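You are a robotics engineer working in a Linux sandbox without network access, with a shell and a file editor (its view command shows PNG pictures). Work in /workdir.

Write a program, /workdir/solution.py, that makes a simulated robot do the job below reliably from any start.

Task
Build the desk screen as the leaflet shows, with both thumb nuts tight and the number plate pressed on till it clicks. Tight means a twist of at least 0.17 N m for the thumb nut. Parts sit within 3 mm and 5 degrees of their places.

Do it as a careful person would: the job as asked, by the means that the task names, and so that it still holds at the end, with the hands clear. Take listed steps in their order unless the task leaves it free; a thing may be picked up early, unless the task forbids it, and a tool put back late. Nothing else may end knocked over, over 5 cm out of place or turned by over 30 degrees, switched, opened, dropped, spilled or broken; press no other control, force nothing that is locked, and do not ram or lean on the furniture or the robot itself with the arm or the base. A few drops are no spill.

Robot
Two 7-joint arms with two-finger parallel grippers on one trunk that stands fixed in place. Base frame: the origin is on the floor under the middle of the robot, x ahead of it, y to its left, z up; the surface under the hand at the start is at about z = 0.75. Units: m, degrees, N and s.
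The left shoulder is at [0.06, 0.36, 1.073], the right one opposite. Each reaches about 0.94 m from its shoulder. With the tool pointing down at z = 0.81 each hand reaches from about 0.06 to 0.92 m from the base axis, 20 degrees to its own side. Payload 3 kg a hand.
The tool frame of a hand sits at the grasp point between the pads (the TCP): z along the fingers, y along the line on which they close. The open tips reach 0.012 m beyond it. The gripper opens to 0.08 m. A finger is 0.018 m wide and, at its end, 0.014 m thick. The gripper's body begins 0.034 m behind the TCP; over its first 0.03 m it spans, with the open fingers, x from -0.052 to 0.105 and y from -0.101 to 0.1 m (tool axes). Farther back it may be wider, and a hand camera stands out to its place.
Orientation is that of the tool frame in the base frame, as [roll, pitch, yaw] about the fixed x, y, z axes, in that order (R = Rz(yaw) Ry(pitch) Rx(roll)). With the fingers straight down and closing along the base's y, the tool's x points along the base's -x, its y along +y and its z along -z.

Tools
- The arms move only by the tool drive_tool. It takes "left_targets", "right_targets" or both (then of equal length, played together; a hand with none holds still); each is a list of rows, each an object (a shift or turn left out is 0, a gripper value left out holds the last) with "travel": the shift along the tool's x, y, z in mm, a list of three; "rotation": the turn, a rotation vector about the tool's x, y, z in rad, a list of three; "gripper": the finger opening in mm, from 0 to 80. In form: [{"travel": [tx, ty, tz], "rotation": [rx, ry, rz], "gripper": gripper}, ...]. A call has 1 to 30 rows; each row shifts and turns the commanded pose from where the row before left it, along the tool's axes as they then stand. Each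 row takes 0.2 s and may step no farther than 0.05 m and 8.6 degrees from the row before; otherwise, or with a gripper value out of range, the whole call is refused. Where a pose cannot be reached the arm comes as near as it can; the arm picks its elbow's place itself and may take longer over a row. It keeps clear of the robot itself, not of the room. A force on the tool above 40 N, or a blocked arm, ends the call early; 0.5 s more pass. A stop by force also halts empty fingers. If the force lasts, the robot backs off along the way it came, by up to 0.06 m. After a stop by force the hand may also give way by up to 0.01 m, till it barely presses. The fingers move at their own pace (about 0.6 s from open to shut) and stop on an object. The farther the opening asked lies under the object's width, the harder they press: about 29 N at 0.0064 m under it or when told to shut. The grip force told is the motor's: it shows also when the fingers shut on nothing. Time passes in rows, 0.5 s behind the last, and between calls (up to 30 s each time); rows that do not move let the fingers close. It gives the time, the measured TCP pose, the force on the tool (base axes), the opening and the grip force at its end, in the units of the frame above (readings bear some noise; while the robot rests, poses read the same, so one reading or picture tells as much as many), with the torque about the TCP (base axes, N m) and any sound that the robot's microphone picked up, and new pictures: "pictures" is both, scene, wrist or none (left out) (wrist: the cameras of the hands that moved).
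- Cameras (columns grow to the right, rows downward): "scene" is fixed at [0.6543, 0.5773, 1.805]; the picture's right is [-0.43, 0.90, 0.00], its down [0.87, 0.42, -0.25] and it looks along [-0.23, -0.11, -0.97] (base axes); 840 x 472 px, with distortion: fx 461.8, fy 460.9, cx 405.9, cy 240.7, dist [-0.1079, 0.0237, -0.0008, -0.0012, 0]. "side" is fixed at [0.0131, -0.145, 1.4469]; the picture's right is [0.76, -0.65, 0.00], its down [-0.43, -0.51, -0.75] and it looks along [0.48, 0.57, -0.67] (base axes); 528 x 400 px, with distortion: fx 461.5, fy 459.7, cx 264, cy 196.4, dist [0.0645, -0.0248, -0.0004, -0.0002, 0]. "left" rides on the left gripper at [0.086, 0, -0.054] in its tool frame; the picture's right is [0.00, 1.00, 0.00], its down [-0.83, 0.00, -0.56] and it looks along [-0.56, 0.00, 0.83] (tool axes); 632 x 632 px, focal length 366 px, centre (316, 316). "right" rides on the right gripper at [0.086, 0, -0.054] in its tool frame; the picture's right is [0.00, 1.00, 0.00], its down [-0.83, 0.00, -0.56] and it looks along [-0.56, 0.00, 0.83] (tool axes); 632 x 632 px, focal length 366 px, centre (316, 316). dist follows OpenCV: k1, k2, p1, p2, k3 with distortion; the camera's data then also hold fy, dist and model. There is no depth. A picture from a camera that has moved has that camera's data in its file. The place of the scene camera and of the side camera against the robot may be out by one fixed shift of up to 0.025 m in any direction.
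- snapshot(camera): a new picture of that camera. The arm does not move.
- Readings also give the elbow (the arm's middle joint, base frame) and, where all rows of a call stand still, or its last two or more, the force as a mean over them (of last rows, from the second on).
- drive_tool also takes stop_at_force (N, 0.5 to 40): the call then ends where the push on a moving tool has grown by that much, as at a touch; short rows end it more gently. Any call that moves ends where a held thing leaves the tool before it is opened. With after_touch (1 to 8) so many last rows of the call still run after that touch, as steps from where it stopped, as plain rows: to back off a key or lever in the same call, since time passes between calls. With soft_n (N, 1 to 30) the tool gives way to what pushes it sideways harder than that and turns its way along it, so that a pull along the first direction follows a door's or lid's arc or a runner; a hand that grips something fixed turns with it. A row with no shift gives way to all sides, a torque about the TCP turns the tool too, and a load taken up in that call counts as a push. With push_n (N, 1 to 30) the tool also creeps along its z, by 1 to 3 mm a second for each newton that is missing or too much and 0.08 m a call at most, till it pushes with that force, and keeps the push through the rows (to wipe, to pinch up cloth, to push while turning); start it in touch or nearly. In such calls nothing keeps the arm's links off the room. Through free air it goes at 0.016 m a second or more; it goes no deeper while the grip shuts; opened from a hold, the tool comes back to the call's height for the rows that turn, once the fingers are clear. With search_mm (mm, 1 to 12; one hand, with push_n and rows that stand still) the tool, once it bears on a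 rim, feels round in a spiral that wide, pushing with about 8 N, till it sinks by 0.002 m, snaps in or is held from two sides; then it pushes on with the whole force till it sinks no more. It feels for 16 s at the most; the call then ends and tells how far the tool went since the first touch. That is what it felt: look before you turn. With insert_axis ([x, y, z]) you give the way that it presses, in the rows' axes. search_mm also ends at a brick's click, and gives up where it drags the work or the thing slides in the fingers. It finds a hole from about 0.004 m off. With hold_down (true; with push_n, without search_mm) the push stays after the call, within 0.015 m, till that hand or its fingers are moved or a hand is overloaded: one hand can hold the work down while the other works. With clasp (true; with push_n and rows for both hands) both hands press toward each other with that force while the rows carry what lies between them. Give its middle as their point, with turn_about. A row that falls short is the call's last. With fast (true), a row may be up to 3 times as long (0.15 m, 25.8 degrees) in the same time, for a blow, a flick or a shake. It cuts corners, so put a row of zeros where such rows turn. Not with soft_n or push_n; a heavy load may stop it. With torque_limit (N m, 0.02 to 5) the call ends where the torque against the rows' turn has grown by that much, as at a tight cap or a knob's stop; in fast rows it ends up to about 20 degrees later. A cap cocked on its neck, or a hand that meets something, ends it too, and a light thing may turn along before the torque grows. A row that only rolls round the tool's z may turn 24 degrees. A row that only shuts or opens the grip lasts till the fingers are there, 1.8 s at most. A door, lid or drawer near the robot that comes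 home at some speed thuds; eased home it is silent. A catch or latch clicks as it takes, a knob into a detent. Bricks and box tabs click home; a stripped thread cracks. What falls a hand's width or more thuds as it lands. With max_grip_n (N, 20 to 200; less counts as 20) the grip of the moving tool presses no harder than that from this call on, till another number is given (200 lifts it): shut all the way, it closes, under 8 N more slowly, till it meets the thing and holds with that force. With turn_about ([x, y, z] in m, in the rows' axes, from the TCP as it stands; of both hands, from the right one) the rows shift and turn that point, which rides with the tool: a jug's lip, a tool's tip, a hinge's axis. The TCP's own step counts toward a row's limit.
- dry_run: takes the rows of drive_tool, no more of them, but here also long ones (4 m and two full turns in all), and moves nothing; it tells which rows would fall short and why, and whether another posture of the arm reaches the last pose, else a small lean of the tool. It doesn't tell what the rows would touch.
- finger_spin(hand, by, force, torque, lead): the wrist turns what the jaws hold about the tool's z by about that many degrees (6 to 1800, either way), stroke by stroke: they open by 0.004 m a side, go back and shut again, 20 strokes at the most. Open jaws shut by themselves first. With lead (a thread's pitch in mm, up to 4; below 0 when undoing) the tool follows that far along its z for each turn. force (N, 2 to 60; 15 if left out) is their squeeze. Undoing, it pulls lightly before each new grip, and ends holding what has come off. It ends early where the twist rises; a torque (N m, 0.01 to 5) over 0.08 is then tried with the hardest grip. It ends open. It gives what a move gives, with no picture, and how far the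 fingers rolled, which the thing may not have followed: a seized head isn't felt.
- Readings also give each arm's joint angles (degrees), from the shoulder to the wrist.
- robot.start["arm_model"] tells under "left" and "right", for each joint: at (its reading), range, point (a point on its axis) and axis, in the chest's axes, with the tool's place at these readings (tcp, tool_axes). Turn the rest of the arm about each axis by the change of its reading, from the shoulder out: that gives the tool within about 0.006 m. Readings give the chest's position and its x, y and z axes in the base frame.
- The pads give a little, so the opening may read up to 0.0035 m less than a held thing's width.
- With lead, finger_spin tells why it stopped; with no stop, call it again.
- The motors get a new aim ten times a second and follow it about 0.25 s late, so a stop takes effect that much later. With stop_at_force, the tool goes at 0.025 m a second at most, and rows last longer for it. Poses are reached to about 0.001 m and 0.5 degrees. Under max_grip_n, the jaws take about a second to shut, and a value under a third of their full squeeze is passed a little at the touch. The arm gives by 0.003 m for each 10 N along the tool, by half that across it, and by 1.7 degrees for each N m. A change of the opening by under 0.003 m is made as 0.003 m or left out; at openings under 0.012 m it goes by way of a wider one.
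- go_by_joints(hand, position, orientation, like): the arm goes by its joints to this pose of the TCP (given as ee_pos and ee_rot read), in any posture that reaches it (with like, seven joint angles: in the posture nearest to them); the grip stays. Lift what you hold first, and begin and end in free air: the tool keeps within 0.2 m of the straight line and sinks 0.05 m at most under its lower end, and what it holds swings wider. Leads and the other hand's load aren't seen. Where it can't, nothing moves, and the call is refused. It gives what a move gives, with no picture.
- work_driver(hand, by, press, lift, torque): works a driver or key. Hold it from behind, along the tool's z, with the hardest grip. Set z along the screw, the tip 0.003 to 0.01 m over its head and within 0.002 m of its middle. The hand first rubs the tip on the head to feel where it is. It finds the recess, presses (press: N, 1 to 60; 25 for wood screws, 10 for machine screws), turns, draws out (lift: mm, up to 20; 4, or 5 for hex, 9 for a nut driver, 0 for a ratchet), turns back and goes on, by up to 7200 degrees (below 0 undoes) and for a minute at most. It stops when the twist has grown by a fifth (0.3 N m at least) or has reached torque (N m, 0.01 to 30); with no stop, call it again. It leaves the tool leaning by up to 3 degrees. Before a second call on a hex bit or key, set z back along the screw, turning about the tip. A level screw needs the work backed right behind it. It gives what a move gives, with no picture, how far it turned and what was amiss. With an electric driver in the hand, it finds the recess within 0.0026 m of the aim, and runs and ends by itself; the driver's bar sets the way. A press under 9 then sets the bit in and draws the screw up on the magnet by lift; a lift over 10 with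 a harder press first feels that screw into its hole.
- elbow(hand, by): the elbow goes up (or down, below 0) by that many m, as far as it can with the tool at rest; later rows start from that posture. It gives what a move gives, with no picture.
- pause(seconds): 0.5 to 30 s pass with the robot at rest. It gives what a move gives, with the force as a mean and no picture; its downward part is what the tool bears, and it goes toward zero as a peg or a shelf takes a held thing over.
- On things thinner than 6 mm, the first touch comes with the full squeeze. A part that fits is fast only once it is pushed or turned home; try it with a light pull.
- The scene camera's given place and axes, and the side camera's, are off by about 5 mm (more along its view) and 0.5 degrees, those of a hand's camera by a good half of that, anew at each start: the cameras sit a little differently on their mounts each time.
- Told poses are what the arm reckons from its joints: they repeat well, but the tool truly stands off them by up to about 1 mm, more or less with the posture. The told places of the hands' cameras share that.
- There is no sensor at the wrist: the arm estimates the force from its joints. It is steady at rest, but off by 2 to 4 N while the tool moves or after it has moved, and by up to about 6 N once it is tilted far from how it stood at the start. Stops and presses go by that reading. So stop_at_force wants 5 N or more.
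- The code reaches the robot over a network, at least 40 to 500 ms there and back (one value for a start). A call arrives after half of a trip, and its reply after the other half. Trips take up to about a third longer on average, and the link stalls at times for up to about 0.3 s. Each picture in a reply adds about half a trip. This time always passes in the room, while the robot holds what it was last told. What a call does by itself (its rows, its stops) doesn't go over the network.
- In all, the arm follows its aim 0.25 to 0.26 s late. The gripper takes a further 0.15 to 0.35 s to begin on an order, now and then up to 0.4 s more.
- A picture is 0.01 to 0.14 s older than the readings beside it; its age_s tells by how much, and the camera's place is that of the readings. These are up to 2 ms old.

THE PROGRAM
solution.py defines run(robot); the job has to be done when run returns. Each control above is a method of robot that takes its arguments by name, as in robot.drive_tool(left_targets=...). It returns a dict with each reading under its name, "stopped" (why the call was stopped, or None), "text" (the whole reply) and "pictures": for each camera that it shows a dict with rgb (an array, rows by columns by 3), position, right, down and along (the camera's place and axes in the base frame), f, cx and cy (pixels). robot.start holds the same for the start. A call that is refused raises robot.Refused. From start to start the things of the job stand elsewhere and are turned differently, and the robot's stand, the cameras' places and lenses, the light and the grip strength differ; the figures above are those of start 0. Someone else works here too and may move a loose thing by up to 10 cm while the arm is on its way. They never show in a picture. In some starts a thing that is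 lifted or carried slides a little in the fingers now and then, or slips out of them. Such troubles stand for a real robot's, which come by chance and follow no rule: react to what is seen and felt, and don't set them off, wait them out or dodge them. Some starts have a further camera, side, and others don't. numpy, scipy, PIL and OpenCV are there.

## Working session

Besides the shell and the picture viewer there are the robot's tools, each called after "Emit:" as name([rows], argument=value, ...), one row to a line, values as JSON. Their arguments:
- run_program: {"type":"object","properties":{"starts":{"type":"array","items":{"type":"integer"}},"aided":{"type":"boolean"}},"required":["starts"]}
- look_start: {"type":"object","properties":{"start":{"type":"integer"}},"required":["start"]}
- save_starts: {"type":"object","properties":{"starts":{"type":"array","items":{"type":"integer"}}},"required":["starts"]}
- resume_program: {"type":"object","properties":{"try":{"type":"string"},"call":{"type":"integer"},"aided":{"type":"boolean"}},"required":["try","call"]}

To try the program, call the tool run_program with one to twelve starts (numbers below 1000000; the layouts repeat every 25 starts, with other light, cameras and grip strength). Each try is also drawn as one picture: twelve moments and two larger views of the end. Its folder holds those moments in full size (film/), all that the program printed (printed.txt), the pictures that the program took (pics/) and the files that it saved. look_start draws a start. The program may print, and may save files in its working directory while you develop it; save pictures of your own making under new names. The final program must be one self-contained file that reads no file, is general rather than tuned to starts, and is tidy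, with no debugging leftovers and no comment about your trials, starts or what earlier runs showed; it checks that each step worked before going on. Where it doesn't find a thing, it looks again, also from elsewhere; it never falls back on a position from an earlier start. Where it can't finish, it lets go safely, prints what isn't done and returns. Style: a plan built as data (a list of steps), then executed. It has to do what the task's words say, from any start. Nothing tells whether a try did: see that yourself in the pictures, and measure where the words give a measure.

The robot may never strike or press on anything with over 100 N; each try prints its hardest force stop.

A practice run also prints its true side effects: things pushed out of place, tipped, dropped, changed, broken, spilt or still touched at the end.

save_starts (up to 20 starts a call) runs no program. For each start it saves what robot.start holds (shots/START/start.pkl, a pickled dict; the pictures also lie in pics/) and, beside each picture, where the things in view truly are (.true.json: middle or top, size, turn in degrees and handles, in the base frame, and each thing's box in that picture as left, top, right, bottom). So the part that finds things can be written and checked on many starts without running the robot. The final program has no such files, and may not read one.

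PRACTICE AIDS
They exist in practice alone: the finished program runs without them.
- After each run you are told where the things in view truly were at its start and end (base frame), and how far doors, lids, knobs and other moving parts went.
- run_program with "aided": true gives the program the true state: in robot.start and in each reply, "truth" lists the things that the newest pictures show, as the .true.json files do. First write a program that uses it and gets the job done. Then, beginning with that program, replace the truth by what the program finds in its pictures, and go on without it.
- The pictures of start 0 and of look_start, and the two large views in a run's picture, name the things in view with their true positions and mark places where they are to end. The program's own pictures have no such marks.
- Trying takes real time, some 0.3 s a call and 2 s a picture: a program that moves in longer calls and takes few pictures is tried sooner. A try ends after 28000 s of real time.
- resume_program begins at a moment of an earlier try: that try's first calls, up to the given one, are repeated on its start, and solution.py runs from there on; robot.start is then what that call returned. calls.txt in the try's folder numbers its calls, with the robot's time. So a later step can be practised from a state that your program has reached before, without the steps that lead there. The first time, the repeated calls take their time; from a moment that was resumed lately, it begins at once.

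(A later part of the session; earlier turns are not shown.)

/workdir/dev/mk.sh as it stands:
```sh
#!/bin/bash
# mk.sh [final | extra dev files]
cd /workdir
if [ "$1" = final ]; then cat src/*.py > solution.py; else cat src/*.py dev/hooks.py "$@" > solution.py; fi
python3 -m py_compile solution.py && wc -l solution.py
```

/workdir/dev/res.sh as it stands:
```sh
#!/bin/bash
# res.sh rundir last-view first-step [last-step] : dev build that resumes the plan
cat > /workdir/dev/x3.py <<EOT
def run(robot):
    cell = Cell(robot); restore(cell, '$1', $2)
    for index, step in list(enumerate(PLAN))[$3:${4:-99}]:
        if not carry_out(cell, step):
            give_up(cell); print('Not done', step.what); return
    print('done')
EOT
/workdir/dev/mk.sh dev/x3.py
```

```bash
cd /workdir && cat src/f_cell.py dev/hooks.py; ls runs 2>/dev/null | tail -30; ls
```

```text
# ---------------------------------------------------------------- the table and what is on it

class Cell:
    """The robot and what it knows of the table."""

    SURE = 0.45

    def __init__(self, robot):
        self.robot, self.reading = robot, robot.start
        self.parts = new_kit()
        self.arms = {hand: Arm(self, hand) for hand in HANDS}
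        self.foot = self.parts['foot']
        self.boards = [self.parts['fittings board'], self.parts['panel stand']]
        self.middle, self.sounds, self.retries = np.zeros(3), [], 0

    def note(self, reply):
        self.reading = reply
        if reply.get('heard'):
            self.sounds.append(reply['heard'])
        return reply

    def known(self):
        return [p for p in self.parts.values() if p.pose is not None]

    def standing(self):
        return [p for p in self.known() if not p.holder]

    def like(self, shape):
        return [p for p in self.parts.values() if p.shape is shape]

    def carried_by(self, base):
        """The parts that go along when a board or the foot is moved."""
        if base is self.foot:
            return [p for p in self.standing() if p.fitted]
        return [p for p in self.parts.values() if p.board == base.name and not (p.holder or p.fitted or p.strayed)]

    def base_of(self, part):
        return self.foot if part.fitted else self.parts.get(part.board, part)

    def ground(self, point):
        """The height of the board or the table under a point."""
        spot = vec(*point[:2], TABLE + BOARD_TOP / 2)[None]
        return TABLE + BOARD_TOP * any(board.shape.contains(board.pose.inv(spot))[0] for board in self.boards)

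    def outside(self, points):
        """How far each point lies outside the area between the shoulders, the boards and the foot."""
        corners = [p[:2] for arm in self.arms.values() for p in (arm.shoulder, arm.parking.p)]
        for base in (self.foot, *self.boards):
            if base.pose is not None:
                corners += list(base.pose(list(itertools.product(*base.shape.boxes[0])))[:, :2])
        sides = ConvexHull(corners).equations
        return (points[:, :2] @ sides[:, :2].T + sides[:, 2]).max(1)

    def make_way(self, mover):
        """Parks the other arm."""
        for arm in self.arms.values():
            if arm is not mover and np.linalg.norm(arm.aim.p - arm.parking.p) > 30:
                arm.park()

    def nearest_arm(self, point):
        return min(self.arms.values(), key=lambda arm: np.linalg.norm(point[:2] - arm.shoulder[:2]))

    def calibrated_arm(self, point):
        """The arm with a measured camera that reaches a point best."""
        def merit(arm):
            ease = arm.ease(Pose((*point[:2], TABLE + 240), pointing(arm.bearing(point))))
            return min(ease, 20) - 0.01 * np.linalg.norm(arm.aim.p - point)

        return max((arm for arm in self.arms.values() if arm.calibrated), key=merit)

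    def overview(self, point, arm=None, yaw=0.0):
        """A picture of the table round a point, from well above."""
        arm = arm or self.nearest_arm(point)
        yaw += arm.bearing(point)
        choices = []
        for pitch, back in ((20, 120), (10, 160), (0, 200), (0, 260), (-10, 320), (20, 40), (30, 0)):
            R = pointing(yaw, pitch)
            camera = vec(*point[:2], TABLE + 410) - turn(EZ, yaw) @ vec(back, 0, 0)
            choices.append(Pose(camera - R @ CAMERA.p, R))
        return arm.look(max(choices, key=lambda tool: min(arm.ease(tool), 25)), None if arm.held else 80)

    def in_sight(self, arm, tool, part, spots):
        """The share of a part's edges round the least visible of those spots that the camera would see."""
        trial = copy.copy(arm.last_view)
        trial.opening, trial.shift = arm.opening if arm.held else 80, Pose()
        trial.tools = {arm.hand: tool, arm.other.hand: arm.other.aim}
        shown = Outline(trial, part, self.known()).points
        near = lambda points, spot: (np.linalg.norm(points - spot, axis=1) < 30).sum()
        return min(near(shown, spot) / near(part.shape.points, spot) for spot in spots)

    def vantage(self, arm, yaws, part, spots):
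        """A tool pose, if possible with one of those headings, that shows spots on a part from near by."""
        middle, half = part.pose(np.mean(spots, 0)), np.linalg.norm(spots[0] - spots[-1]) / 2
        outward = arm.bearing(middle) + vec(0, 30, -30, 60, -60)
        stances = [*itertools.product((25, 65, 110, 160), (0, 45, -45, 80, -80), yaws, [0]),
                   *itertools.product((65, 160, 230, 300), [0], outward, (0, -20))]
        best = None
        for back, side, yaw, pitch in stances:
            cost = 0.3 * (back + abs(side)) + 40 * (yaw not in yaws) + abs(pitch) / 4
            if best and cost > best[0]:
                continue
            R, camera = pointing(yaw, pitch), vec(-back - 0.7 * half, side, max(130, 0.6 * back) + 0.6 * half)
            tool = Pose(middle + turn(EZ, yaw) @ camera - R @ CAMERA.p, R)
            while arm.room(tool, None if arm.held else 80) < arm.MARGIN + 2 and cost < 200:
                tool, cost = tool.raised(10), cost + 3
            cost += 300 * max(0.0, 0.55 - self.in_sight(arm, tool, part, spots))
            cost += 10 * max(0.0, 12 - arm.ease(tool)) + 2 * max(0.0, arm.overhang(tool) - (0 if arm.held else 50))
            if best is None or cost < best[0]:
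                best = cost, tool
        return best[1]

    def lookout(self, arm, part, spots):
        """A tool pose from which an arm's camera sees spots on a part in the other hand from the side, or None."""
        pose = part.holder.aim @ part.pose
        choices = []
        for yaw, distance, dip in itertools.product(range(0, 360, 12), (280, 340, 410), (20, 35)):
            R = pointing(yaw, dip - 51)
            tool = Pose(pose(np.mean(spots, 0)) - distance * turn(EZ, yaw) @ turn(EY, dip) @ EX - R @ CAMERA.p, R)
            askew = abs(wrap(yaw - pose.yaw - 90, 180))
            cost = 0.2 * distance + 0.025 * askew ** 2 + 0.2 * max(0, abs(arm.swing(tool)) - 60)
            choices.append((cost + 5 * max(0.0, 40 - arm.ease(tool)) + max(0.0, self.outside(tool.p[None])[0]), tool))
        best = None
        for cost, tool in sorted(choices, key=lambda choice: choice[0]):
            if best and cost > best[0]:
                break
            holder = part.holder
            aside = np.cross(unit((holder.aim.p - holder.shoulder) * (1, 1, 0)), tool.p - holder.aim.p)[2] * arm.side
            if aside > 60 and arm.ease(tool) > 5 and arm.room(tool, 80) > 55:
                cost += 300 * max(0.0, 0.5 - self.in_sight(arm, tool, part, spots))
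                if best is None or cost < best[0]:
                    best = cost, tool

    def as_one(self, base):
        """A base with all that it carries as a single part, and the other things."""
        members = [base, *self.carried_by(base)]
        group = Group([(p.shape, base.pose.inv @ p.pose) for p in members])
        return Part(base.name, group, pose=base.pose, floor=base.floor), [p for p in self.known() if p not in members]

    def orient(self, view):
        """Corrects a picture's viewpoint by the screen that it shows; tells whether that is still in its place."""
        screen, others = self.as_one(self.foot)
        screen.lean = 0.2
        mark = locate([view], screen, others, (5, 5, 3, 0, 0, 0.7))
        view.shift = self.foot.pose @ screen.pose.inv
        return mark > self.SURE and np.linalg.norm(screen.pose.p - self.foot.pose.p) < 6

    def lay_out(self, board, pose):
        """Puts a board's parts where they belong on it."""
        board.pose = pose
        for part in self.carried_by(board):
            part.pose, part.floor = pose @ part.home, TABLE + part.home.p[2]

    def weigh_board(self, view, board, guess):
        """Fits a board near a guess and tells how well the picture shows it with its parts."""
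        self.lay_out(board, guess)
        whole, others = self.as_one(board)
        for span in ((14, 14, 0, 0, 0, 4), (3, 3, 0, 0, 0, 1)):
            slide([view], whole, others, span)
        refine([view], [whole], others, (3, 2))
        self.lay_out(board, whole.pose)
        marks = [support([view], board, self.known())] * 2
        for part in self.carried_by(board):
            slide([view], part, self.known(), (2.5, 2.5, 0, 0, 0, 0))
            marks.append(support([view], part, self.known()))
        return np.mean(marks)

    def identify_board(self, view, around, boards):
        """Finds which of the boards, if any, a picture shows near a point."""
        places = wooden_boards([view], around - 320, around + 320)
        places = [p for p in places if np.linalg.norm(p[:2] - around) < 160][:1]
        before = self.state()
        best = 0.6, before
        for (x, y, yaw), board, flip in itertools.product(places, boards, (0, 180)):
            if board.pose is not None and abs(wrap(yaw + flip - board.pose.yaw)) > 90:
                continue
            mark = self.weigh_board(view, board, flat(x, y, TABLE, yaw + flip))
            if mark > best[0]:
                best = mark, self.state()
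            self.restore(before)
        self.restore(best[1])
        return best[1] is not before

    def state(self):
        return {part: (part.pose, part.floor) for part in self.parts.values()}

    @staticmethod
    def restore(state):
        for part, (pose, floor) in state.items():
            part.pose, part.floor = pose, floor

    def identify(self, view, part, floors, around, radius, expected=()):
        """Searches a picture for a part where it is expected, and upright or toppled on those floors near a point."""
        guesses = [(part, pose) for pose in expected]
        for form, floor in itertools.product([part, part.rolled] if part.shape in ROLLABLE else [part], floors):
            places = likely_places(view, form.shape, floor, around, radius)
            guesses += [(form, pose) for pose in places if abs(self.ground(pose.p) - floor) < 1]
        best, found = self.SURE + (0 if part is self.foot else 0.25), None
        for form, guess in guesses:
            trial, others = copy.copy(form), [p for p in self.known() if p.name != part.name]
            if part is self.foot and self.carried_by(part):
                trial, others = self.as_one(part)
            trial.pose, trial.floor = guess, guess.p[2]
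            along, favour = (5, 0.2 + 0.03 * self.retries) if guess in expected else (4 + part.shape.ball[1] / 10, 0)
            mark = locate([view], trial, others, (along, 4, 0, 0, 0, 1.5)) + favour
            rivals = [p for p in others if (p.shape is part.shape if guess in expected else p not in self.boards)]
            if mark > best and all(gap(form.shape, trial.pose, p.shape, p.pose) > 0.5 for p in rivals):
                best, found = mark, (form, trial)
        if found:
            form, trial = found
            self.move_to(form, trial.pose)
            self.parts[part.name], form.floor, form.strayed = form, trial.floor, False
        return bool(found)

    def move_to(self, base, pose):
        """Takes note that a thing stands elsewhere, with all that it carries."""
        if base is self.foot and base.pose is not None:
            pose = pose @ flat(0, 0, 0, 180 * (abs(wrap(pose.yaw - base.pose.yaw)) > 90))
            for part in self.carried_by(base):
                part.pose = pose @ base.pose.inv @ part.pose
        base.pose = pose

    def fixed_views(self, reply):
        return [View(picture) for name, picture in reply['pictures'].items() if name not in HANDS]

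    def survey(self):
        """Finds both boards and the foot."""
        views = self.fixed_views(self.reading)
        for arm in self.arms.values():
            views.append(arm.view())
            calibrate_by_pads(views[-1])
        for arm in self.arms.values():
            arm.glide(arm.between(arm.aim, arm.aim.raised(max(0, TABLE + 340 - arm.aim.p[2]))))
        for sweep in ([], [(520, 600), (520, -300)], [(650, 150), (400, 150), (520, -650)]):
            if sweep:
                self.make_way(None)
                views = self.fixed_views(self.robot.snapshot(camera='scene')) + [self.overview(vec(*p)) for p in sweep]
            for x, y, _ in wooden_boards(views, vec(150, -950), vec(1150, 1150))[:3]:
                missing, spot = [b for b in self.boards if b.pose is None], vec(x, y)
                if missing and all(np.linalg.norm(b.pose.p[:2] - spot) > 180 for b in self.boards if b not in missing):
                    self.identify_board(self.overview(spot), spot, missing)
            if all(board.pose is not None for board in self.boards):
                break
        else:
            raise Trouble('the boards with the parts are not to be seen')
        self.middle = (self.boards[0].pose.p + self.boards[1].pose.p) / 2
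        outward = unit(np.cross(self.boards[1].pose.p - self.middle, EZ))
        for out, yaw in ((0, 0), (120, 0), (-80, 30), (50, -40)):
            spot = self.middle + out * outward
            if self.identify(self.overview(spot, yaw=yaw), self.foot, [TABLE], spot, 200):
                return
        raise Trouble('the foot is not to be seen')

    def calibrate(self, arm):
        """Measures how the camera sits on the hand, from the finger pads and a board seen from three sides."""
        if arm.calibrated:
            return
        board = min(self.boards, key=lambda b: np.linalg.norm(b.pose.p - arm.shoulder))
        parts, views = [board, *self.carried_by(board)], []
        for swing, back in ((-55, 60), (0, 110), (55, 60)):
            choices = []
            for more in (0, 50, 100, 150):
                R = pointing(arm.bearing(board.pose.p) + swing, 10)
                camera = board.pose.p + back * unit(R[:, 0] * (1, 1, 0)) + 320 * EZ
                camera += more * unit((arm.shoulder - camera) * (1, 1, 0))
                choices.append(Pose(camera - R @ CAMERA.p, R))
            views.append(arm.look(max(choices, key=lambda tool: min(arm.ease(tool), 20)), 80))
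        pads = Part('pads', pad_outline(arm.opening), pose=Pose(), holder=arm)
        mount = arm.mount
        for part in parts:
            slide(views, part, self.known(), (3, 3, 0, 0, 0, 0.7))
        refine(views, [*parts, pads], self.known(), (4, 3, 2, 1.5), calibrate=arm)
        arm.calibrated = min(support([view], board, self.known()) for view in views) > self.SURE
        if not arm.calibrated:
            arm.mount, board.strayed = mount, True
            raise Trouble(f'the {board.name} is not where it was')

    def search(self, part):
        """Looks round for a thing that may not be where it was; what has slipped may have fallen into its place."""
        base, around, part = self.base_of(part), part.pose.p, part.rolled if part.toppled else part
        for yaw in (0, 40, -40):
            view = self.overview(base.pose.p if part.fitted else around, yaw=yaw + 15 * (self.retries - 1))
            if base is self.foot:
                found = self.identify(view, base, [TABLE], base.pose.p, 150, [base.upright])
            else:
                found = base in self.boards and self.identify_board(view, base.pose.p[:2], [base])
                if part not in self.boards:
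                    home = base.upright @ part.home
                    seats = [self.foot.pose @ place for place in part.places if part.shape is not NUT]
                    seats = [seat for seat in seats if np.linalg.norm((seat.p - around)[:2]) < 25]
                    found = self.identify(view, part, [TABLE + BOARD_TOP, TABLE], around, 150, [home, *seats])
                    part.fitted = found and part.shape is not PLATE and any(part.floor == seat.p[2] for seat in seats)
            if found:
                part.strayed = False
                return
        raise Trouble(f'the {part.name} is not to be seen')

    def measure(self, view, part, span=(4, 4, 0, 0, 0, 1.5), sure=SURE):
        """Measures a part that should be about where it was."""
        was, upright, best = part.pose, part.upright, (-1.0, None)
        for start in (was, *(upright @ flat(0, 0, z, yaw) for z, yaw in ((0, 0), (1, 1.5), (1, -1.5), (-1, 0)))):
            part.pose = start
            best = max(best, (locate([view], part, self.known(), span), part.pose), key=lambda found: found[0])
            if best[0] > 0.6:
                break
        part.pose = best[1]
        if best[0] < sure - 0.03 * self.retries:
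            part.pose, part.strayed = was, True
            raise Trouble(f'the {part.name} is not where it was')

    def check(self, view, part):
        """Makes sure that a part has not been moved since it was measured."""
        was = part.pose
        mark = locate([view], part, self.known(), (2, 2, 0, 0, 0, 0.5), axes=(1,))
        shift, part.pose = part.pose.step_from(was), was
        if mark < 0.42 - 0.05 * self.retries or abs(shift[1]) > 3:
            part.strayed = True
            raise Trouble(f'the {part.name} is not where it was')

    def study(self, arm, yaws, sights):
        """Measures parts from near by; after trouble, from other sides. sights: parts with the spots that matter."""
        yaws = [yaw + (0, 0, 25, -25, 50, -50)[self.retries % 6] for yaw in yaws]
        for part, spots in sights:
            self.measure(arm.look(self.vantage(arm, yaws, part, spots), None if arm.held else 80), part)


# ======== DEV HOOKS
import pickle, time
np.set_printoptions(precision=2, suppress=True, linewidth=220)
_print = print
def print(*a, **k):
    with open('log.txt', 'a') as f: _print(*a, file=f)
    if k.get('loud') or not str(a[0]).startswith('['): _print(*a)
def restore(cell, run, last=999):
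    import glob
    for f in sorted(glob.glob(f'/workdir/runs/{run}/v*.pkl'))[:last]:
        d = pickle.load(open(f, 'rb')); cell.arms[d['hand']].mount = Pose(*d['mount'])
    for k, (pose, floor, holder, fitted, board) in d['state'].items():
        p = cell.parts[k]; p.pose = None if pose is None else Pose(*pose); p.floor = floor; p.holder = cell.arms.get(holder); p.fitted = fitted; p.board = board
        if p.holder: p.holder.held = p
    for arm in cell.arms.values(): arm.calibrated = True; arm.view()
    cell.middle = (cell.boards[0].pose.p + cell.boards[1].pose.p) / 2
DEV = {'n': 0, 'cell': None, 'save': True}
def clock(): return f"[{DEV['cell'].reading['clock']:6.1f} #{DEV.get('calls',0)}]" if DEV['cell'] else ''
def fmt(p): return f'{p.p} y{p.yaw:.2f} t{p.tilt:.2f}'
def _wrap(obj, name, after):
    orig = getattr(obj, name) if not isinstance(obj, dict) else obj[name]
    def f(*a, **k):
        r = orig(*a, **k); after(r, *a, **k); return r
    if isinstance(obj, dict): obj[name] = f
    else: setattr(obj, name, f)
def _init(r, self, robot):
    DEV['cell'] = self
_wrap(Cell, '__init__', _init)
def _note(r, self, reply):
    DEV['calls'] = DEV.get('calls', 0) + 1
    extra = [l for l in reply['text'].split('\n') if not l.startswith(('left_', 'right_', 'chest', 'clock', 'left joints', 'right joints', 'truth'))]
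    if extra: print(clock(), 'TEXT', ' | '.join(extra)[:420], *[(h[0], self.arms[h].pose.p, self.arms[h].force) for h in HANDS if self.arms[h].held])
    if reply.get('truth'):
        for o in reply['truth']:
            if 'size' not in o: continue
            old = DEV.setdefault('truth', {}).setdefault(o['name'], [])
            c = np.array(o['centre']) * 1000
            if not any(np.linalg.norm(c - x) < 2.5 for x in old):
                old.append(c)
                if DEV['calls'] > 1: print(clock(), 'truth', o['name'], c, o['yaw'], o['tilt'])
_wrap(Cell, 'note', _note)
def _view(r, self):
    DEV['n'] += 1; r.id = DEV['n']
    c = self.cell
    state = {n: (None if p.pose is None else (p.pose.p, p.pose.R), p.floor, p.holder.hand if p.holder else None, p.fitted, p.board) for n, p in c.parts.items()}
    pic = c.reading.get('pictures', {}).get(self.hand)
    if pic is not None and DEV['save']:
        cv2.imwrite(f'v{r.id:03d}.png', pic['rgb'][:, :, ::-1])
        pickle.dump({'pic': {k: v for k, v in pic.items() if k != 'rgb'}, 'hand': self.hand, 'tools': {h: (t.p, t.R) for h, t in r.tools.items()}, 'opening': r.opening, 'mount': (self.mount.p, self.mount.R), 'state': state, 'truth': c.reading.get('truth')}, open(f'v{r.id:03d}.pkl', 'wb'))
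_wrap(Arm, 'view', _view)
_locate = locate
def locate(views, part, others, *a, **k):
    was = part.pose; r = _locate(views, part, others, *a, **k)
    print(clock(), 'locate', part.name, 'HELD' if part.holder else '', [v.id for v in views], f'q{r:.2f}', 'moved', part.pose.step_from(was, pivot_of(part)), fmt(part.pose))
    return r
_wrap(Cell, 'weigh_board', lambda r, self, view, board, guess: print(clock(), 'weigh', board.name, view.id, f'q{r:.2f}', fmt(board.pose)))
_wrap(Cell, 'calibrate', lambda r, self, arm: None if getattr(arm, 'said', 0) or setattr(arm, 'said', 1) else print(clock(), 'calibrated', arm.hand, arm.mount.step_from(CAMERA)))
_wrap(Arm, 'grip', lambda r, self, opening: print(clock(), 'grip', opening, self.opening, self.cell.reading[self.hand + '_finger_force'], self.force))
_wrap(Arm, 'feel', lambda r, self, goal, *a, **k: print(clock(), 'feel', r, 'miss', self.pose.minus(goal), 'F', self.force, 'T', self.cell.reading[self.hand + '_ft_torque'], 'q', np.round(self.cell.reading[self.hand + '_joint angles']).astype(int)))
_wrap(Arm, 'settle', lambda r, self, goal, points, *a, **k: print(clock(), 'settle', (self.pose(points) - goal(points)).ravel()))
_trouble = Trouble.__init__
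def _tr(self, *a): print(clock(), 'TROUBLE', type(self).__name__, *a); _trouble(self, *a)
Trouble.__init__ = _tr

_wrap(globals(), 'best_transfer', lambda r, cell, part: print(clock(), 'TRANSFER', part.name, r.arm.hand, round(r.ease), 'place', r.place.p, 'grip', r.grip.p, round(180 - r.grip.tilt)))
_wrap(globals(), 'lower', lambda r, cell, arm, *a: print(clock(), 'LOWERED', arm.held.name, (arm.pose @ arm.held.pose).step_from(r), arm.force))
_wrap(globals(), 'carry_out', lambda r, cell, step: print(clock(), 'STEP', step.what, r, cell.retries))
_wrap(Arm, 'twist', lambda r, self, *a, **k: print(clock(), 'twist', a, k, r and r[:70], round(heading(self.pose), 1), np.round(self.cell.reading[self.hand + '_joint angles']).astype(int)))
_wrap(Arm, 'square_up', lambda r, self, tool: print(clock(), 'SQUARED', self.hand, round(self.limb_room(tool, [(p.shape, p.pose) for p in self.cell.standing()])), np.round(self.cell.reading[self.hand + '_joint angles']).astype(int), self.pose.p - tool.p))
_sq = Arm.travel
def _travel(self, goal, **k):
    _sq(self, goal, **k)
    if abs(goal.p[2] - self.CRUISE - 60) < 1e-6: print(clock(), 'before square', np.round(self.cell.reading[self.hand + '_joint angles']).astype(int))
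Arm.travel = _travel
import traceback
for _n, _s in enumerate(PLAN):
    def _job(cell, part, _j=_s.job):
        try: return _j(cell, part)
        except Trouble: raise
        except Exception: print('EXCEPTION', traceback.format_exc()); raise
    PLAN[_n] = Step(_s.what, _job, _s.part, _s.attempts)
_wrap(globals(), 'slid_by', lambda r, cell, view, part: print(clock(), 'slid_by', part.name, round(r, 1)))
_wrap(globals(), 'has_slid', lambda r, cell, view, part: print(clock(), 'has_slid', r))
_wrap(globals(), 'thread_takes', lambda r, arm: print(clock(), 'thread_takes', r, arm.pose.p))
_support = support
def support(views, part, others, axes=(0, 1)):
    r = _support(views, part, others, axes)
    if axes == (2,): print(clock(), 'height', part.name, round(r, 2), part.pose.p[2] - part.floor)
    return r

_su = stand_up
def stand_up(cell, lying):
    try: _su(cell, lying); print('stood up', lying.name)
    except Trouble: raise
    except Exception: print('EXCEPTION', traceback.format_exc()); raise
031_start205
031_start208
031_start209
031_start212
031_start214
031_start215
031_start216
031_start217
031_start218
032_start201
032_start208
034_start201
035_start201
036_start201
037_start201
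038_start201
039_start201
040_start1009
040_start208
040_start219
040_start220
040_start221
040_start222
040_start223
040_start224
040_start226
040_start227
040_start229
040_start231
041_start220
__pycache__
dev
pics
runs
shots
solution.py
src
start0
```

```bash
cd /workdir && cat dev/x3.py; sed -n 80,95p runs/029_start104/calls.txt | cut -c1-200; grep -n "TROUBLE" runs/029_start104/log.txt | head -5; sed -n 100,108p runs/040_start220/calls.txt | cut -c1-200;  grep -n "TROUBLE" runs/040_start220/log.txt | head -3
```

```text
def run(robot):
    cell = Cell(robot); restore(cell, '040_start220', 38)
    for index, step in list(enumerate(PLAN))[6:7]:
        if not carry_out(cell, step):
            give_up(cell); print('Not done', step.what); return
    print('done')
80 259.7 s drive_tool
81 261.8 s drive_tool
82 264.8 s drive_tool
83 266.4 s drive_tool
84 269.0 s drive_tool
85 270.5 s drive_tool
86 272.0 s drive_tool
87 273.0 s drive_tool
88 278.2 s drive_tool
89 283.8 s drive_tool
90 291.0 s drive_tool
91 297.3 s drive_tool
92 302.4 s drive_tool
93 311.7 s drive_tool
94 316.4 s drive_tool
95 323.2 s drive_tool
141:[ 272.0 #86] TROUBLE Trouble the joining rail slipped out of the fingers
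162:[ 291.0 #90] TROUBLE Trouble the joining rail is not to be seen
170:[ 297.3 #91] TROUBLE Trouble neither hand can get at the joining rail
186:[ 323.2 #95] TROUBLE Trouble the joining rail is not where it was
206:[ 365.9 #104] TROUBLE Trouble the hand met something over the joining rail
100 347.7 s drive_tool
101 349.3 s drive_tool
102 350.9 s drive_tool
103 352.2 s drive_tool
104 357.7 s drive_tool
105 363.1 s drive_tool
106 370.3 s drive_tool
107 378.8 s drive_tool
108 383.5 s drive_tool
148:[ 350.9 #102] TROUBLE Trouble the joining rail slipped out of the fingers
178:[ 401.8 #112] TROUBLE Trouble the joining rail is not where it was
207:[ 447.8 #121] TROUBLE Trouble the joining rail is not where it was
```

```bash
cd /workdir && sed -n 128,150p runs/029_start104/log.txt | cut -c1-260; echo; cat runs/041_start220/log.txt | cut -c1-230 | grep -v locate | head -50
```

```text
[ 261.8 #81] settle [ 0.42 -0.01 -0.9 ]
[ 264.8 #82] feel False miss [ 0.72  0.29 -0.6   0.    0.   -0.11] F [1.  0.1 0.5] T [-0.14, -0.08, -0.12] q [ 10  42 -42 119  48  37 -67]
[ 266.4 #83] grip 0 13.0 32.3 [ 0.8 -0.2  0.8]
[ 269.0 #84] feel False miss [ 0.12  0.29  0.3   0.    0.   -0.11] F [ 0.7  1.1 -0.5] T [-0.03, -0.11, -0.31] q [ 12  39 -45 120  45  39 -65]
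[ 269.0 #84] locate joining rail HELD [35] q0.86 moved [ 0.    0.06  0.38  0.01 -0.59  0.05] [ 0.56  0.06 14.23] y179.95 t179.41
[ 269.0 #84] locate joining rail HELD [35] q0.84 moved [ 0.   -0.12  2.38  0.08 -0.78 -0.04] [ 0.49 -0.1  16.23] y-179.96 t179.21
[ 269.0 #84] locate joining rail HELD [35] q0.73 moved [ 0.    0.05  3.34 -0.02  0.04  0.03] [ 0.72  0.05 19.26] y179.97 t179.96
[ 269.0 #84] locate joining rail HELD [35] q0.69 moved [-0.    0.06  6.91 -0.02 -0.03  0.01] [ 0.7   0.06 19.69] y179.99 t179.96
[ 269.0 #84] locate joining rail HELD [35] q0.67 moved [ 0.87  0.19 -7.76  0.08  0.66 -0.05] [ 0.28  0.24 38.36] y-179.95 t179.34
[ 269.0 #84] locate joining rail HELD [35] q0.71 moved [ 5.57  0.13 -5.21  0.03 -0.01  0.01] [-4.87  0.15 39.81] y179.99 t179.97
[ 269.0 #84] locate joining rail HELD [35] q0.83 moved [ 2.38  0.11 -2.75  0.06  0.45  0.09] [-1.35  0.15 41.36] y179.91 t179.55
[ 269.0 #84] slid_by joining rail -0.4
[ 272.0 #86] TEXT stopped in row 4 (left hand): the held thing left the tool; the commanded pose is now the measured one ('l', array([531.2, 674. , 900. ]), array([ 1.3,  0.9, -0.7]))
[ 272.0 #86] TROUBLE Trouble the joining rail slipped out of the fingers
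While trying to slide the joining rail onto the pin board: the joining rail slipped out of the fingers
[ 273.0 #87] grip 27.0 27.0 0.1 [ 0.2  0.8 -0.4]
[ 278.2 #88] weigh panel stand 36 q0.86 [532.76 728.63 749.64] y-1.89 t0.01
[ 278.2 #88] locate joining rail  [36] q0.27 moved [-0.73 -0.33 -0.08  0.    0.    0.12] [530.21 673.35 771.92] y-1.77 t0.00
[ 278.2 #88] locate joining rail  [36] q0.39 moved [-4.28 -0.7   0.25  0.   -0.    0.44] [526.19 769.48 772.25] y-1.63 t0.00
[ 278.2 #88] locate joining rail  [36] q0.55 moved [ 2.82  3.21 -0.16  0.    0.    1.28] [523.57 720.98 771.84] y-3.53 t0.00
[ 278.2 #88] locate joining rail  [36] q0.46 moved [-0.57  2.12  0.2   0.   -0.    0.59] [530.31 728.21 772.2 ] y-9.73 t0.00
[ 278.2 #88] locate joining rail  [36] q0.58 moved [-1.36 -1.31  0.4   0.   -0.    0.24] [557.08 724.77 772.4 ] y-1.83 t0.00
[ 283.8 #89] weigh panel stand 37 q0.91 [532.79 728.69 749.46] y-1.83 t0.00

[ 357.7 #0] TRANSFER joining rail left 45 place [  0.    0.  132.5] grip [ 0.  0. 15.] 0
[ 357.7 #0] calibrated left [ 3.65  0.09  0.26  0.22  0.01 -0.23]
[ 368.4 #2] truth screen leaflet [825. 680. 883.] -90.0 0
[ 368.4 #2] truth panel stand [486. 718. 761.] -90.0 0
[ 378.3 #4] TROUBLE Trouble the joining rail is not where it was
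While trying to slide the joining rail onto the pin board: the joining rail is not where it was
[ 387.9 #6] weigh panel stand 6 q0.80 [485.72 718.24 749.44] y-0.31 t0.01
[ 387.9 #6] TRANSFER joining rail left 45 place [  0.    0.  132.5] grip [ 0.   0.  13.5] 0
[ 417.1 #11] settle [-0.14 -0.51  0.41]
[ 420.1 #12] feel False miss [ 0.06 -0.01  0.31 -0.3  -0.2   0.16] F [-1.  -1.  -0.9] T [0.45, -0.19, 0.25] q [-48  26  12 133 -14  22 -24]
[ 421.2 #13] grip 0 19.099999999999998 41.7 [-1.1 -1.  -0.9]
[ 423.9 #14] truth joining rail [485. 647. 803.] 0.0 90
[ 423.9 #14] feel False miss [-0.34  0.09 -0.19 -0.3  -0.2   0.16] F [-2.3  0.  -2.9] T [0.11, -0.1, -0.04] q [-49  23  14 134 -12  24 -26]
[ 423.9 #14] slid_by joining rail -0.9
[ 425.5 #15] truth joining rail [485. 647. 823.] 0.0 90
[ 432.2 #16] truth joining rail [ 483.  503. 1173.] -37.0 90
[ 437.9 #17] truth joining rail [ 467.  146. 1173.] -129.0 90
[ 451.6 #20] feel False miss [ 0.08  0.15 -0.22  0.08 -0.23  0.15] F [-2.8 -1.6  0.9] T [0.03, -0.14, 0.03] q [ 37 -19  13 125   8  33  -6]
[ 452.9 #21] grip 0 20.0 42.1 [-3.  -1.6  1.2]
[ 454.2 #22] grip 39 39.1 0.1 [0.4 1.1 0.8]
[ 457.9 #23] twist (np.float64(90.0), 6) {} None -38.7 [ 21 -21  27 125  18  34  77]
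[ 460.4 #25] grip 0 12.4 41.8 [-0.5 -0.4  0.5]
[ 461.8 #26] grip 35 35.0 0.0 [-2.9 -0.3 -0.1]
stood up joining rail
[ 470.4 #28] TRANSFER joining rail left 45 place [  0.    0.  132.5] grip [ 0.06  0.   15.31] 0
[ 487.3 #31] truth joining rail [ 515.  269. 1169.] 4.0 18
[ 494.0 #32] truth joining rail [ 542.  336. 1028.] 80.0 0
[ 495.2 #33] truth joining rail [ 542.  336. 1025.] 80.0 0
[ 499.9 #34] truth joining rail [ 592.  618. 1025.] 80.0 0
[ 504.0 #35] truth joining rail [600. 409. 999.] 80.0 0
[ 518.9 #39] truth joining rail [601. 411. 975.] 80.0 0
[ 522.3 #41] truth joining rail [601. 412. 966.] 80.0 0
[ 528.6 #44] settle [ 0.65  0.25  0.76 -0.25  0.41 -0.67]
[ 530.9 #45] truth joining rail [601. 411. 957.] 80.0 0
[ 530.9 #45] feel False miss [ 0.   -0.09  0.13 -0.28  0.05  0.18] F [0.4 0.9 1.4] T [0.2, 0.04, -0.02] q [-110  -35  100  124   42   58   46]
[ 536.8 #47] TEXT stopped in row 12 (left hand): the force on the tool changed by as much as was asked; the commanded pose now lies on the row's line, as far along as the tool got ('l', array([601.5, 414.4, 901.1]), array([-1.2,  
[ 536.8 #47] truth joining rail [601. 411. 893.] 80.0 0
[ 536.8 #47] feel True miss [ 0.1   0.11  5.63 -0.08  0.01  0.08] F [-1.2  2.  -0.8] T [0.03, -0.12, 0.28] q [-117  -39  110  125   48   52   42]
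[ 536.8 #47] LOWERED joining rail [-0.77 -0.09  1.3  -0.    0.17  0.08] [-1.2  2.  -0.8]
[ 538.2 #48] grip 27 27.400000000000002 0.1 [-1.1  1.8 -1. ]
[ 540.8 #50] height joining rail 0.86 0.0
[ 540.8 #50] STEP slide the joining rail onto the pin board True 1
done
```

```bash
cd /workdir && dev/res.sh 029_start104 36 6
```

```text
1996 solution.py
```

Emit:
resume_program(try="029_start104", call=88)

```text
start 104: the program ran to its end; ended at 1173 s after 189 calls; force stops 0; side effects: none; picture: runs/042_start104/film.png
truly, at the start (base frame, m): screen foot middle [0.528, 0.347, 0.769], turned 3.0 degrees; grooved post middle [0.576, 0.128, 0.862], turned -111.0 degrees; grooved post middle [0.651, 0.099, 0.862], turned -21.0 degrees; pin board middle [0.534, 0.779, 0.804], turned -2.0 degrees; joining rail middle [0.531, 0.674, 0.782], turned -2.0 degrees; frosted pane middle [0.533, 0.724, 0.787], turned -2.0 degrees; top rail middle [0.512, 0.046, 0.777], turned -21.0 degrees; thumb nut middle [0.51, 0.097, 0.779], turned -111.0 degrees; thumb nut middle [0.594, 0.064, 0.78], turned -111.0 degrees; number plate middle [0.469, 0.17, 0.792], turned -21.0 degrees; fittings board middle [0.532, 0.097, 0.761], turned -111.0 degrees; light switch rocker middle [0.935, 0.1, 1.193], turned to 7.0 degrees (shut -7.0, open 7.0); panel stand middle [0.533, 0.729, 0.761], turned -92.0 degrees
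truly, at the end (base frame, m): screen foot middle [0.528, 0.347, 0.769], turned 3.0 degrees; grooved post middle [0.677, 0.355, 0.87], turned -178.0 degrees; grooved post middle [0.378, 0.338, 0.87], turned 2.0 degrees; pin board middle [0.528, 0.346, 0.838], turned 3.0 degrees; joining rail middle [0.528, 0.346, 0.893], turned 3.0 degrees; frosted pane middle [0.528, 0.346, 0.927], turned 3.0 degrees; top rail middle [0.528, 0.347, 0.963], turned 3.0 degrees; thumb nut middle [0.681, 0.355, 0.975], turned 85.0 degrees; thumb nut middle [0.374, 0.338, 0.975], turned -19.0 degrees; number plate middle [0.528, 0.347, 0.988], turned 3.0 degrees; panel stand middle [0.533, 0.729, 0.761], turned -92.0 degrees
truly, parts that move: light switch rocker turns from -7 (shut) to 7 (open) degrees: 7 at the start, 7 to 7 on the way, 7 at the end
While trying to slide the joining rail onto the pin board: the joining rail is not where it was
stood up joining rail
While trying to slide the frosted pane into the joining rail: the frosted pane slid in the fingers
done
```

View /workdir/runs/042_start104/film.png

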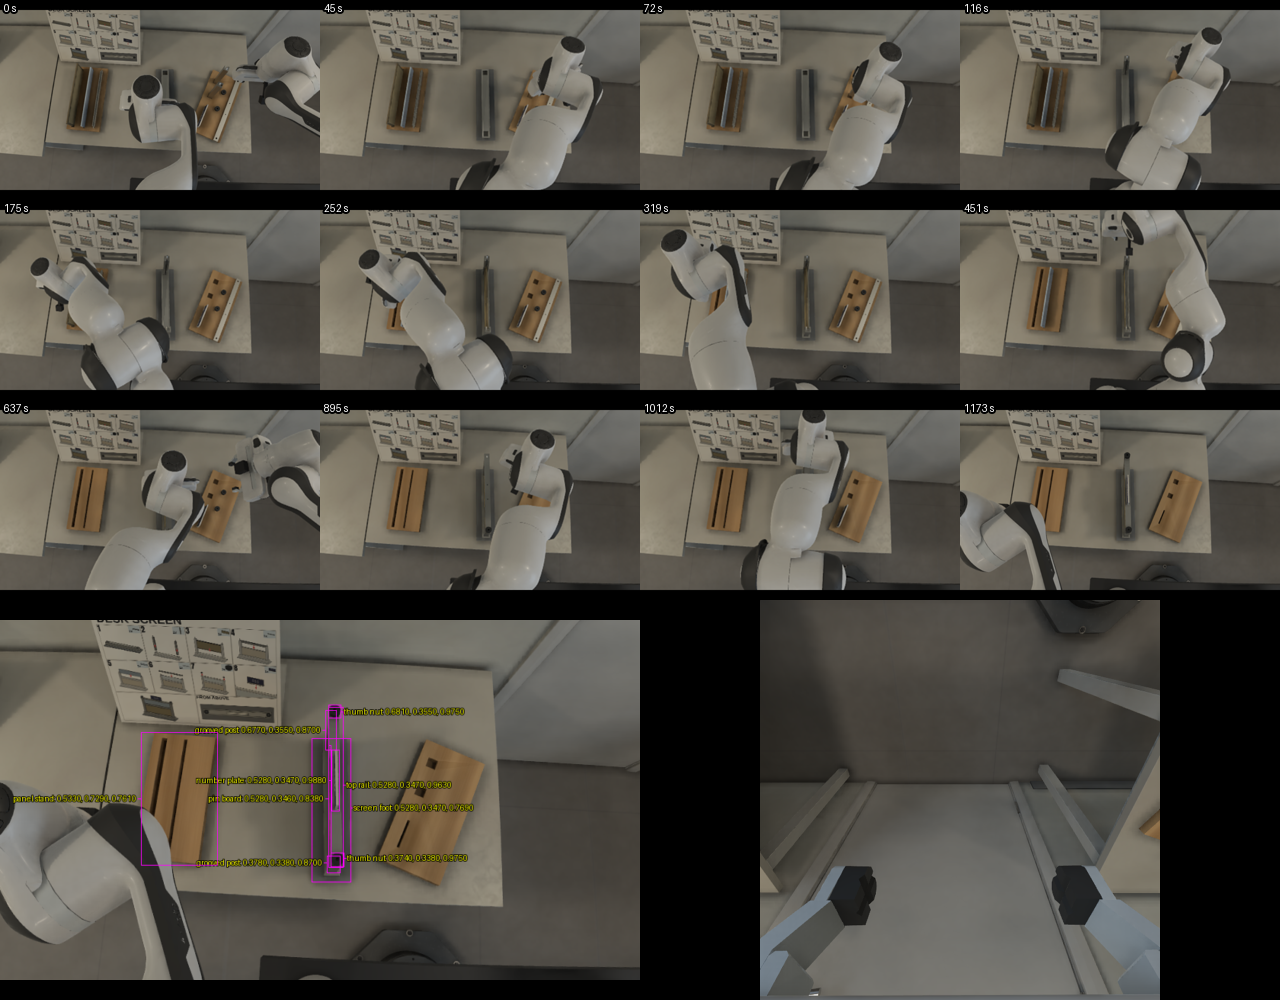

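```bash
cd /workdir; cat runs/042_start104/log.txt | cut -c1-230 | grep -v locate | head -60
```

```text
[ 278.2 #0] TRANSFER joining rail left 45 place [  0.    0.  132.5] grip [ 0.  0. 15.] 0
[ 278.2 #0] calibrated left [-0.38  0.41  2.55 -0.05  0.01 -0.09]
[ 295.6 #3] TROUBLE Trouble the joining rail is not where it was
While trying to slide the joining rail onto the pin board: the joining rail is not where it was
[ 304.9 #5] weigh panel stand 6 q0.85 [532.51 728.79 749.6 ] y-1.93 t0.00
[ 304.9 #5] TRANSFER joining rail left 45 place [  0.    0.  132.5] grip [ 0.   0.  13.5] 0
[ 328.8 #8] settle [ 0.32 -0.32 -0.34]
[ 331.8 #9] feel False miss [ 0.02  0.18  0.06 -0.1   0.1   0.22] F [0.7 1.3 0.2] T [-0.07, -0.16, -0.18] q [ 110  -38 -145  122  -41   33   -7]
[ 333.0 #10] grip 0 19.5 32.0 [0.9 1.3 0.7]
[ 335.6 #11] feel False miss [-0.08 -0.02  0.06 -0.1   0.1   0.22] F [ 0.5  0.3 -0.4] T [-0.18, -0.08, -0.2] q [ 107  -35 -141  123  -38   35   -8]
[ 335.6 #11] slid_by joining rail -0.8
[ 362.8 #17] feel False miss [-0.79  0.33  0.71 -0.08  0.06 -0.2 ] F [ 1.9 -3.5  2.9] T [0.14, 0.18, 0.27] q [ 36 -19  14 125   9  34  -6]
[ 364.0 #18] grip 0 19.900000000000002 31.9 [ 1.2 -1.7  2.4]
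[ 365.3 #19] grip 39 38.5 0.1 [ 1.4  0.3 -1.3]
[ 368.9 #20] twist (np.float64(90.0), 6) {} None -38.4 [ 20 -21  28 124  19  35  76]
[ 371.5 #22] grip 0 12.4 32.3 [ 2.5 -0.1 -0.2]
[ 372.7 #23] grip 35 34.9 0.1 [ 1.1 -1.3  1.3]
stood up joining rail
[ 381.1 #25] TRANSFER joining rail left 45 place [  0.    0.  132.5] grip [ 0.02  0.   15.16] 0
[ 426.0 #37] settle [ 0.1  -0.35 -0.45  0.08  0.04  0.51]
[ 428.2 #38] feel False miss [-0.07  0.17 -0.17 -0.09 -0.19  0.08] F [0.6 0.7 1.4] T [-0.36, -0.09, -0.33] q [ 93  58 -98 136  62  72 -38]
[ 434.0 #40] TEXT stopped in row 12 (left hand): the force on the tool changed by as much as was asked; the commanded pose now lies on the row's line, as far along as the tool got ('l', array([527.5, 346.9, 899.7]), array([1.6, 0.
[ 434.0 #40] feel True miss [-0.07 -0.03  4.83 -0.11  0.11  0.08] F [1.6 0.  0.2] T [-0.04, -0.08, -0.07] q [ 89  58 -88 138  69  66 -40]
[ 434.0 #40] LOWERED joining rail [-0.04 -0.06  0.78 -0.1   0.1   0.08] [1.6 0.  0.2]
[ 435.0 #41] grip 27 27.400000000000002 0.0 [ 1.5 -0.1 -0.1]
[ 437.4 #43] height joining rail 0.88 0.0
[ 437.4 #43] STEP slide the joining rail onto the pin board True 1
[ 437.4 #43] TRANSFER frosted pane left 45 place [  0.    0.  146.5] grip [ 0.  0. 35.] 0
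[ 472.3 #50] settle [0.15 0.39 0.15]
[ 476.1 #51] feel False miss [0.55 0.59 0.65 0.3  0.08 0.  ] F [ 0.8 -0.3  0. ] T [-0.2, -0.25, -0.26] q [ 14  54 -54 112  60  49 -75]
[ 477.3 #52] grip 0 5.8 31.8 [1.2 0.2 0.5]
[ 479.9 #53] feel False miss [ 0.25  0.59  0.15 -0.2   0.09  0.1 ] F [ 1.6  0.5 -1.7] T [-0.1, -0.07, -0.14] q [ 16  51 -56 112  57  51 -74]
[ 479.9 #53] slid_by frosted pane 13.1
[ 482.6 #54] TEXT stopped in row 8 (left hand): the force on the tool changed by as much as was asked; the commanded pose now lies on the row's line, as far along as the tool got ('l', array([532.1, 724.1, 805.6]), array([0.9, 1.1
[ 482.6 #54] feel True miss [ 0.35  0.49  3.1  -0.2  -0.01  0.  ] F [0.9 1.1 0.3] T [-0.18, -0.04, -0.18] q [ 15  53 -56 112  59  50 -75]
[ 483.9 #55] grip 20 19.900000000000002 0.0 [1.  1.1 0.4]
[ 485.9 #56] TROUBLE Trouble the frosted pane slid in the fingers
While trying to slide the frosted pane into the joining rail: the frosted pane slid in the fingers
[ 491.7 #57] weigh panel stand 21 q0.98 [532.55 728.73 749.59] y-1.84 t0.00
[ 491.7 #57] TRANSFER frosted pane left 45 place [  0.    0.  146.5] grip [ 0.  0. 35.] 0
[ 519.5 #61] settle [-0.24 -0.16 -0.08]
[ 523.5 #62] feel False miss [ 0.36  0.54  0.42  0.03 -0.01 -0.02] F [1.5 1.1 0. ] T [-0.38, 0.04, -0.37] q [ 108  -41 -146  114  -38   37  -15]
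[ 524.7 #63] grip 0 6.0 31.9 [ 1.3  0.9 -0.2]
[ 527.3 #64] feel False miss [-0.74 -0.06  0.12  0.03 -0.01 -0.02] F [ 1.2  0.3 -0.7] T [-0.22, -0.1, -0.22] q [ 106  -38 -143  115  -36   39  -16]
[ 527.3 #64] slid_by frosted pane 0.4
[ 560.7 #77] settle [-0.01 -0.76 -0.04 -0.09  0.69 -0.15]
[ 562.7 #78] feel False miss [ 0.17 -0.23 -0.09 -0.    0.02 -0.21] F [ 1.3  1.  -1.3] T [-0.09, 0.0, -0.25] q [ 110   21 -109  139   26   51  -15]
[ 567.9 #80] TEXT stopped in row 11 (left hand): the force on the tool changed by as much as was asked; the commanded pose now lies on the row's line, as far along as the tool got ('l', array([527.9, 347. , 933. ]), array([1.3, 1.
[ 567.9 #80] feel True miss [ 0.37  0.17  5.31  0.1   0.03 -0.11] F [1.3 1.5 0.6] T [-0.35, -0.09, -0.17] q [ 96  13 -93 142  21  40 -10]
[ 567.9 #80] LOWERED frosted pane [ 0.4   0.21  1.49  0.1  -0.02 -0.11] [1.3 1.5 0.6]
[ 568.9 #81] grip 20 19.900000000000002 0.2 [0.9 1.3 0.6]
[ 571.7 #83] height frosted pane 0.92 1.0
[ 571.7 #83] STEP slide the frosted pane into the joining rail True 1
[ 571.7 #83] TRANSFER top rail left 45 place [  0.   0. 208.] grip [ 0.   0.  13.5] 0
[ 605.1 #91] settle [ 0.12 -0.01 -0.37]
[ 607.9 #92] feel False miss [ 0.72 -0.41  0.13 -0.06  0.13  0.11] F [ 1.8  0.1 -0.4] T [-0.02, -0.14, -0.23] q [ 73  37 -35 123  41  32 -14]
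[ 609.1 #93] grip 0 21.6 32.4 [ 1.6  0.3 -0.3]
[ 611.8 #94] feel False miss [ 0.52 -0.61  0.13 -0.06  0.13  0.11] F [ 0.8  0.2 -1.5] T [-0.21, -0.11, -0.07] q [ 75  34 -38 124  38  34 -12]
[ 611.8 #94] slid_by top rail 0.6
[ 639.0 #104] settle [ 0.21  0.37  0.05  0.24 -0.1   0.68]
```

```bash
cd /workdir && dev/mk.sh && cp -r src dev/src_v8
```

```text
1990 solution.py
```

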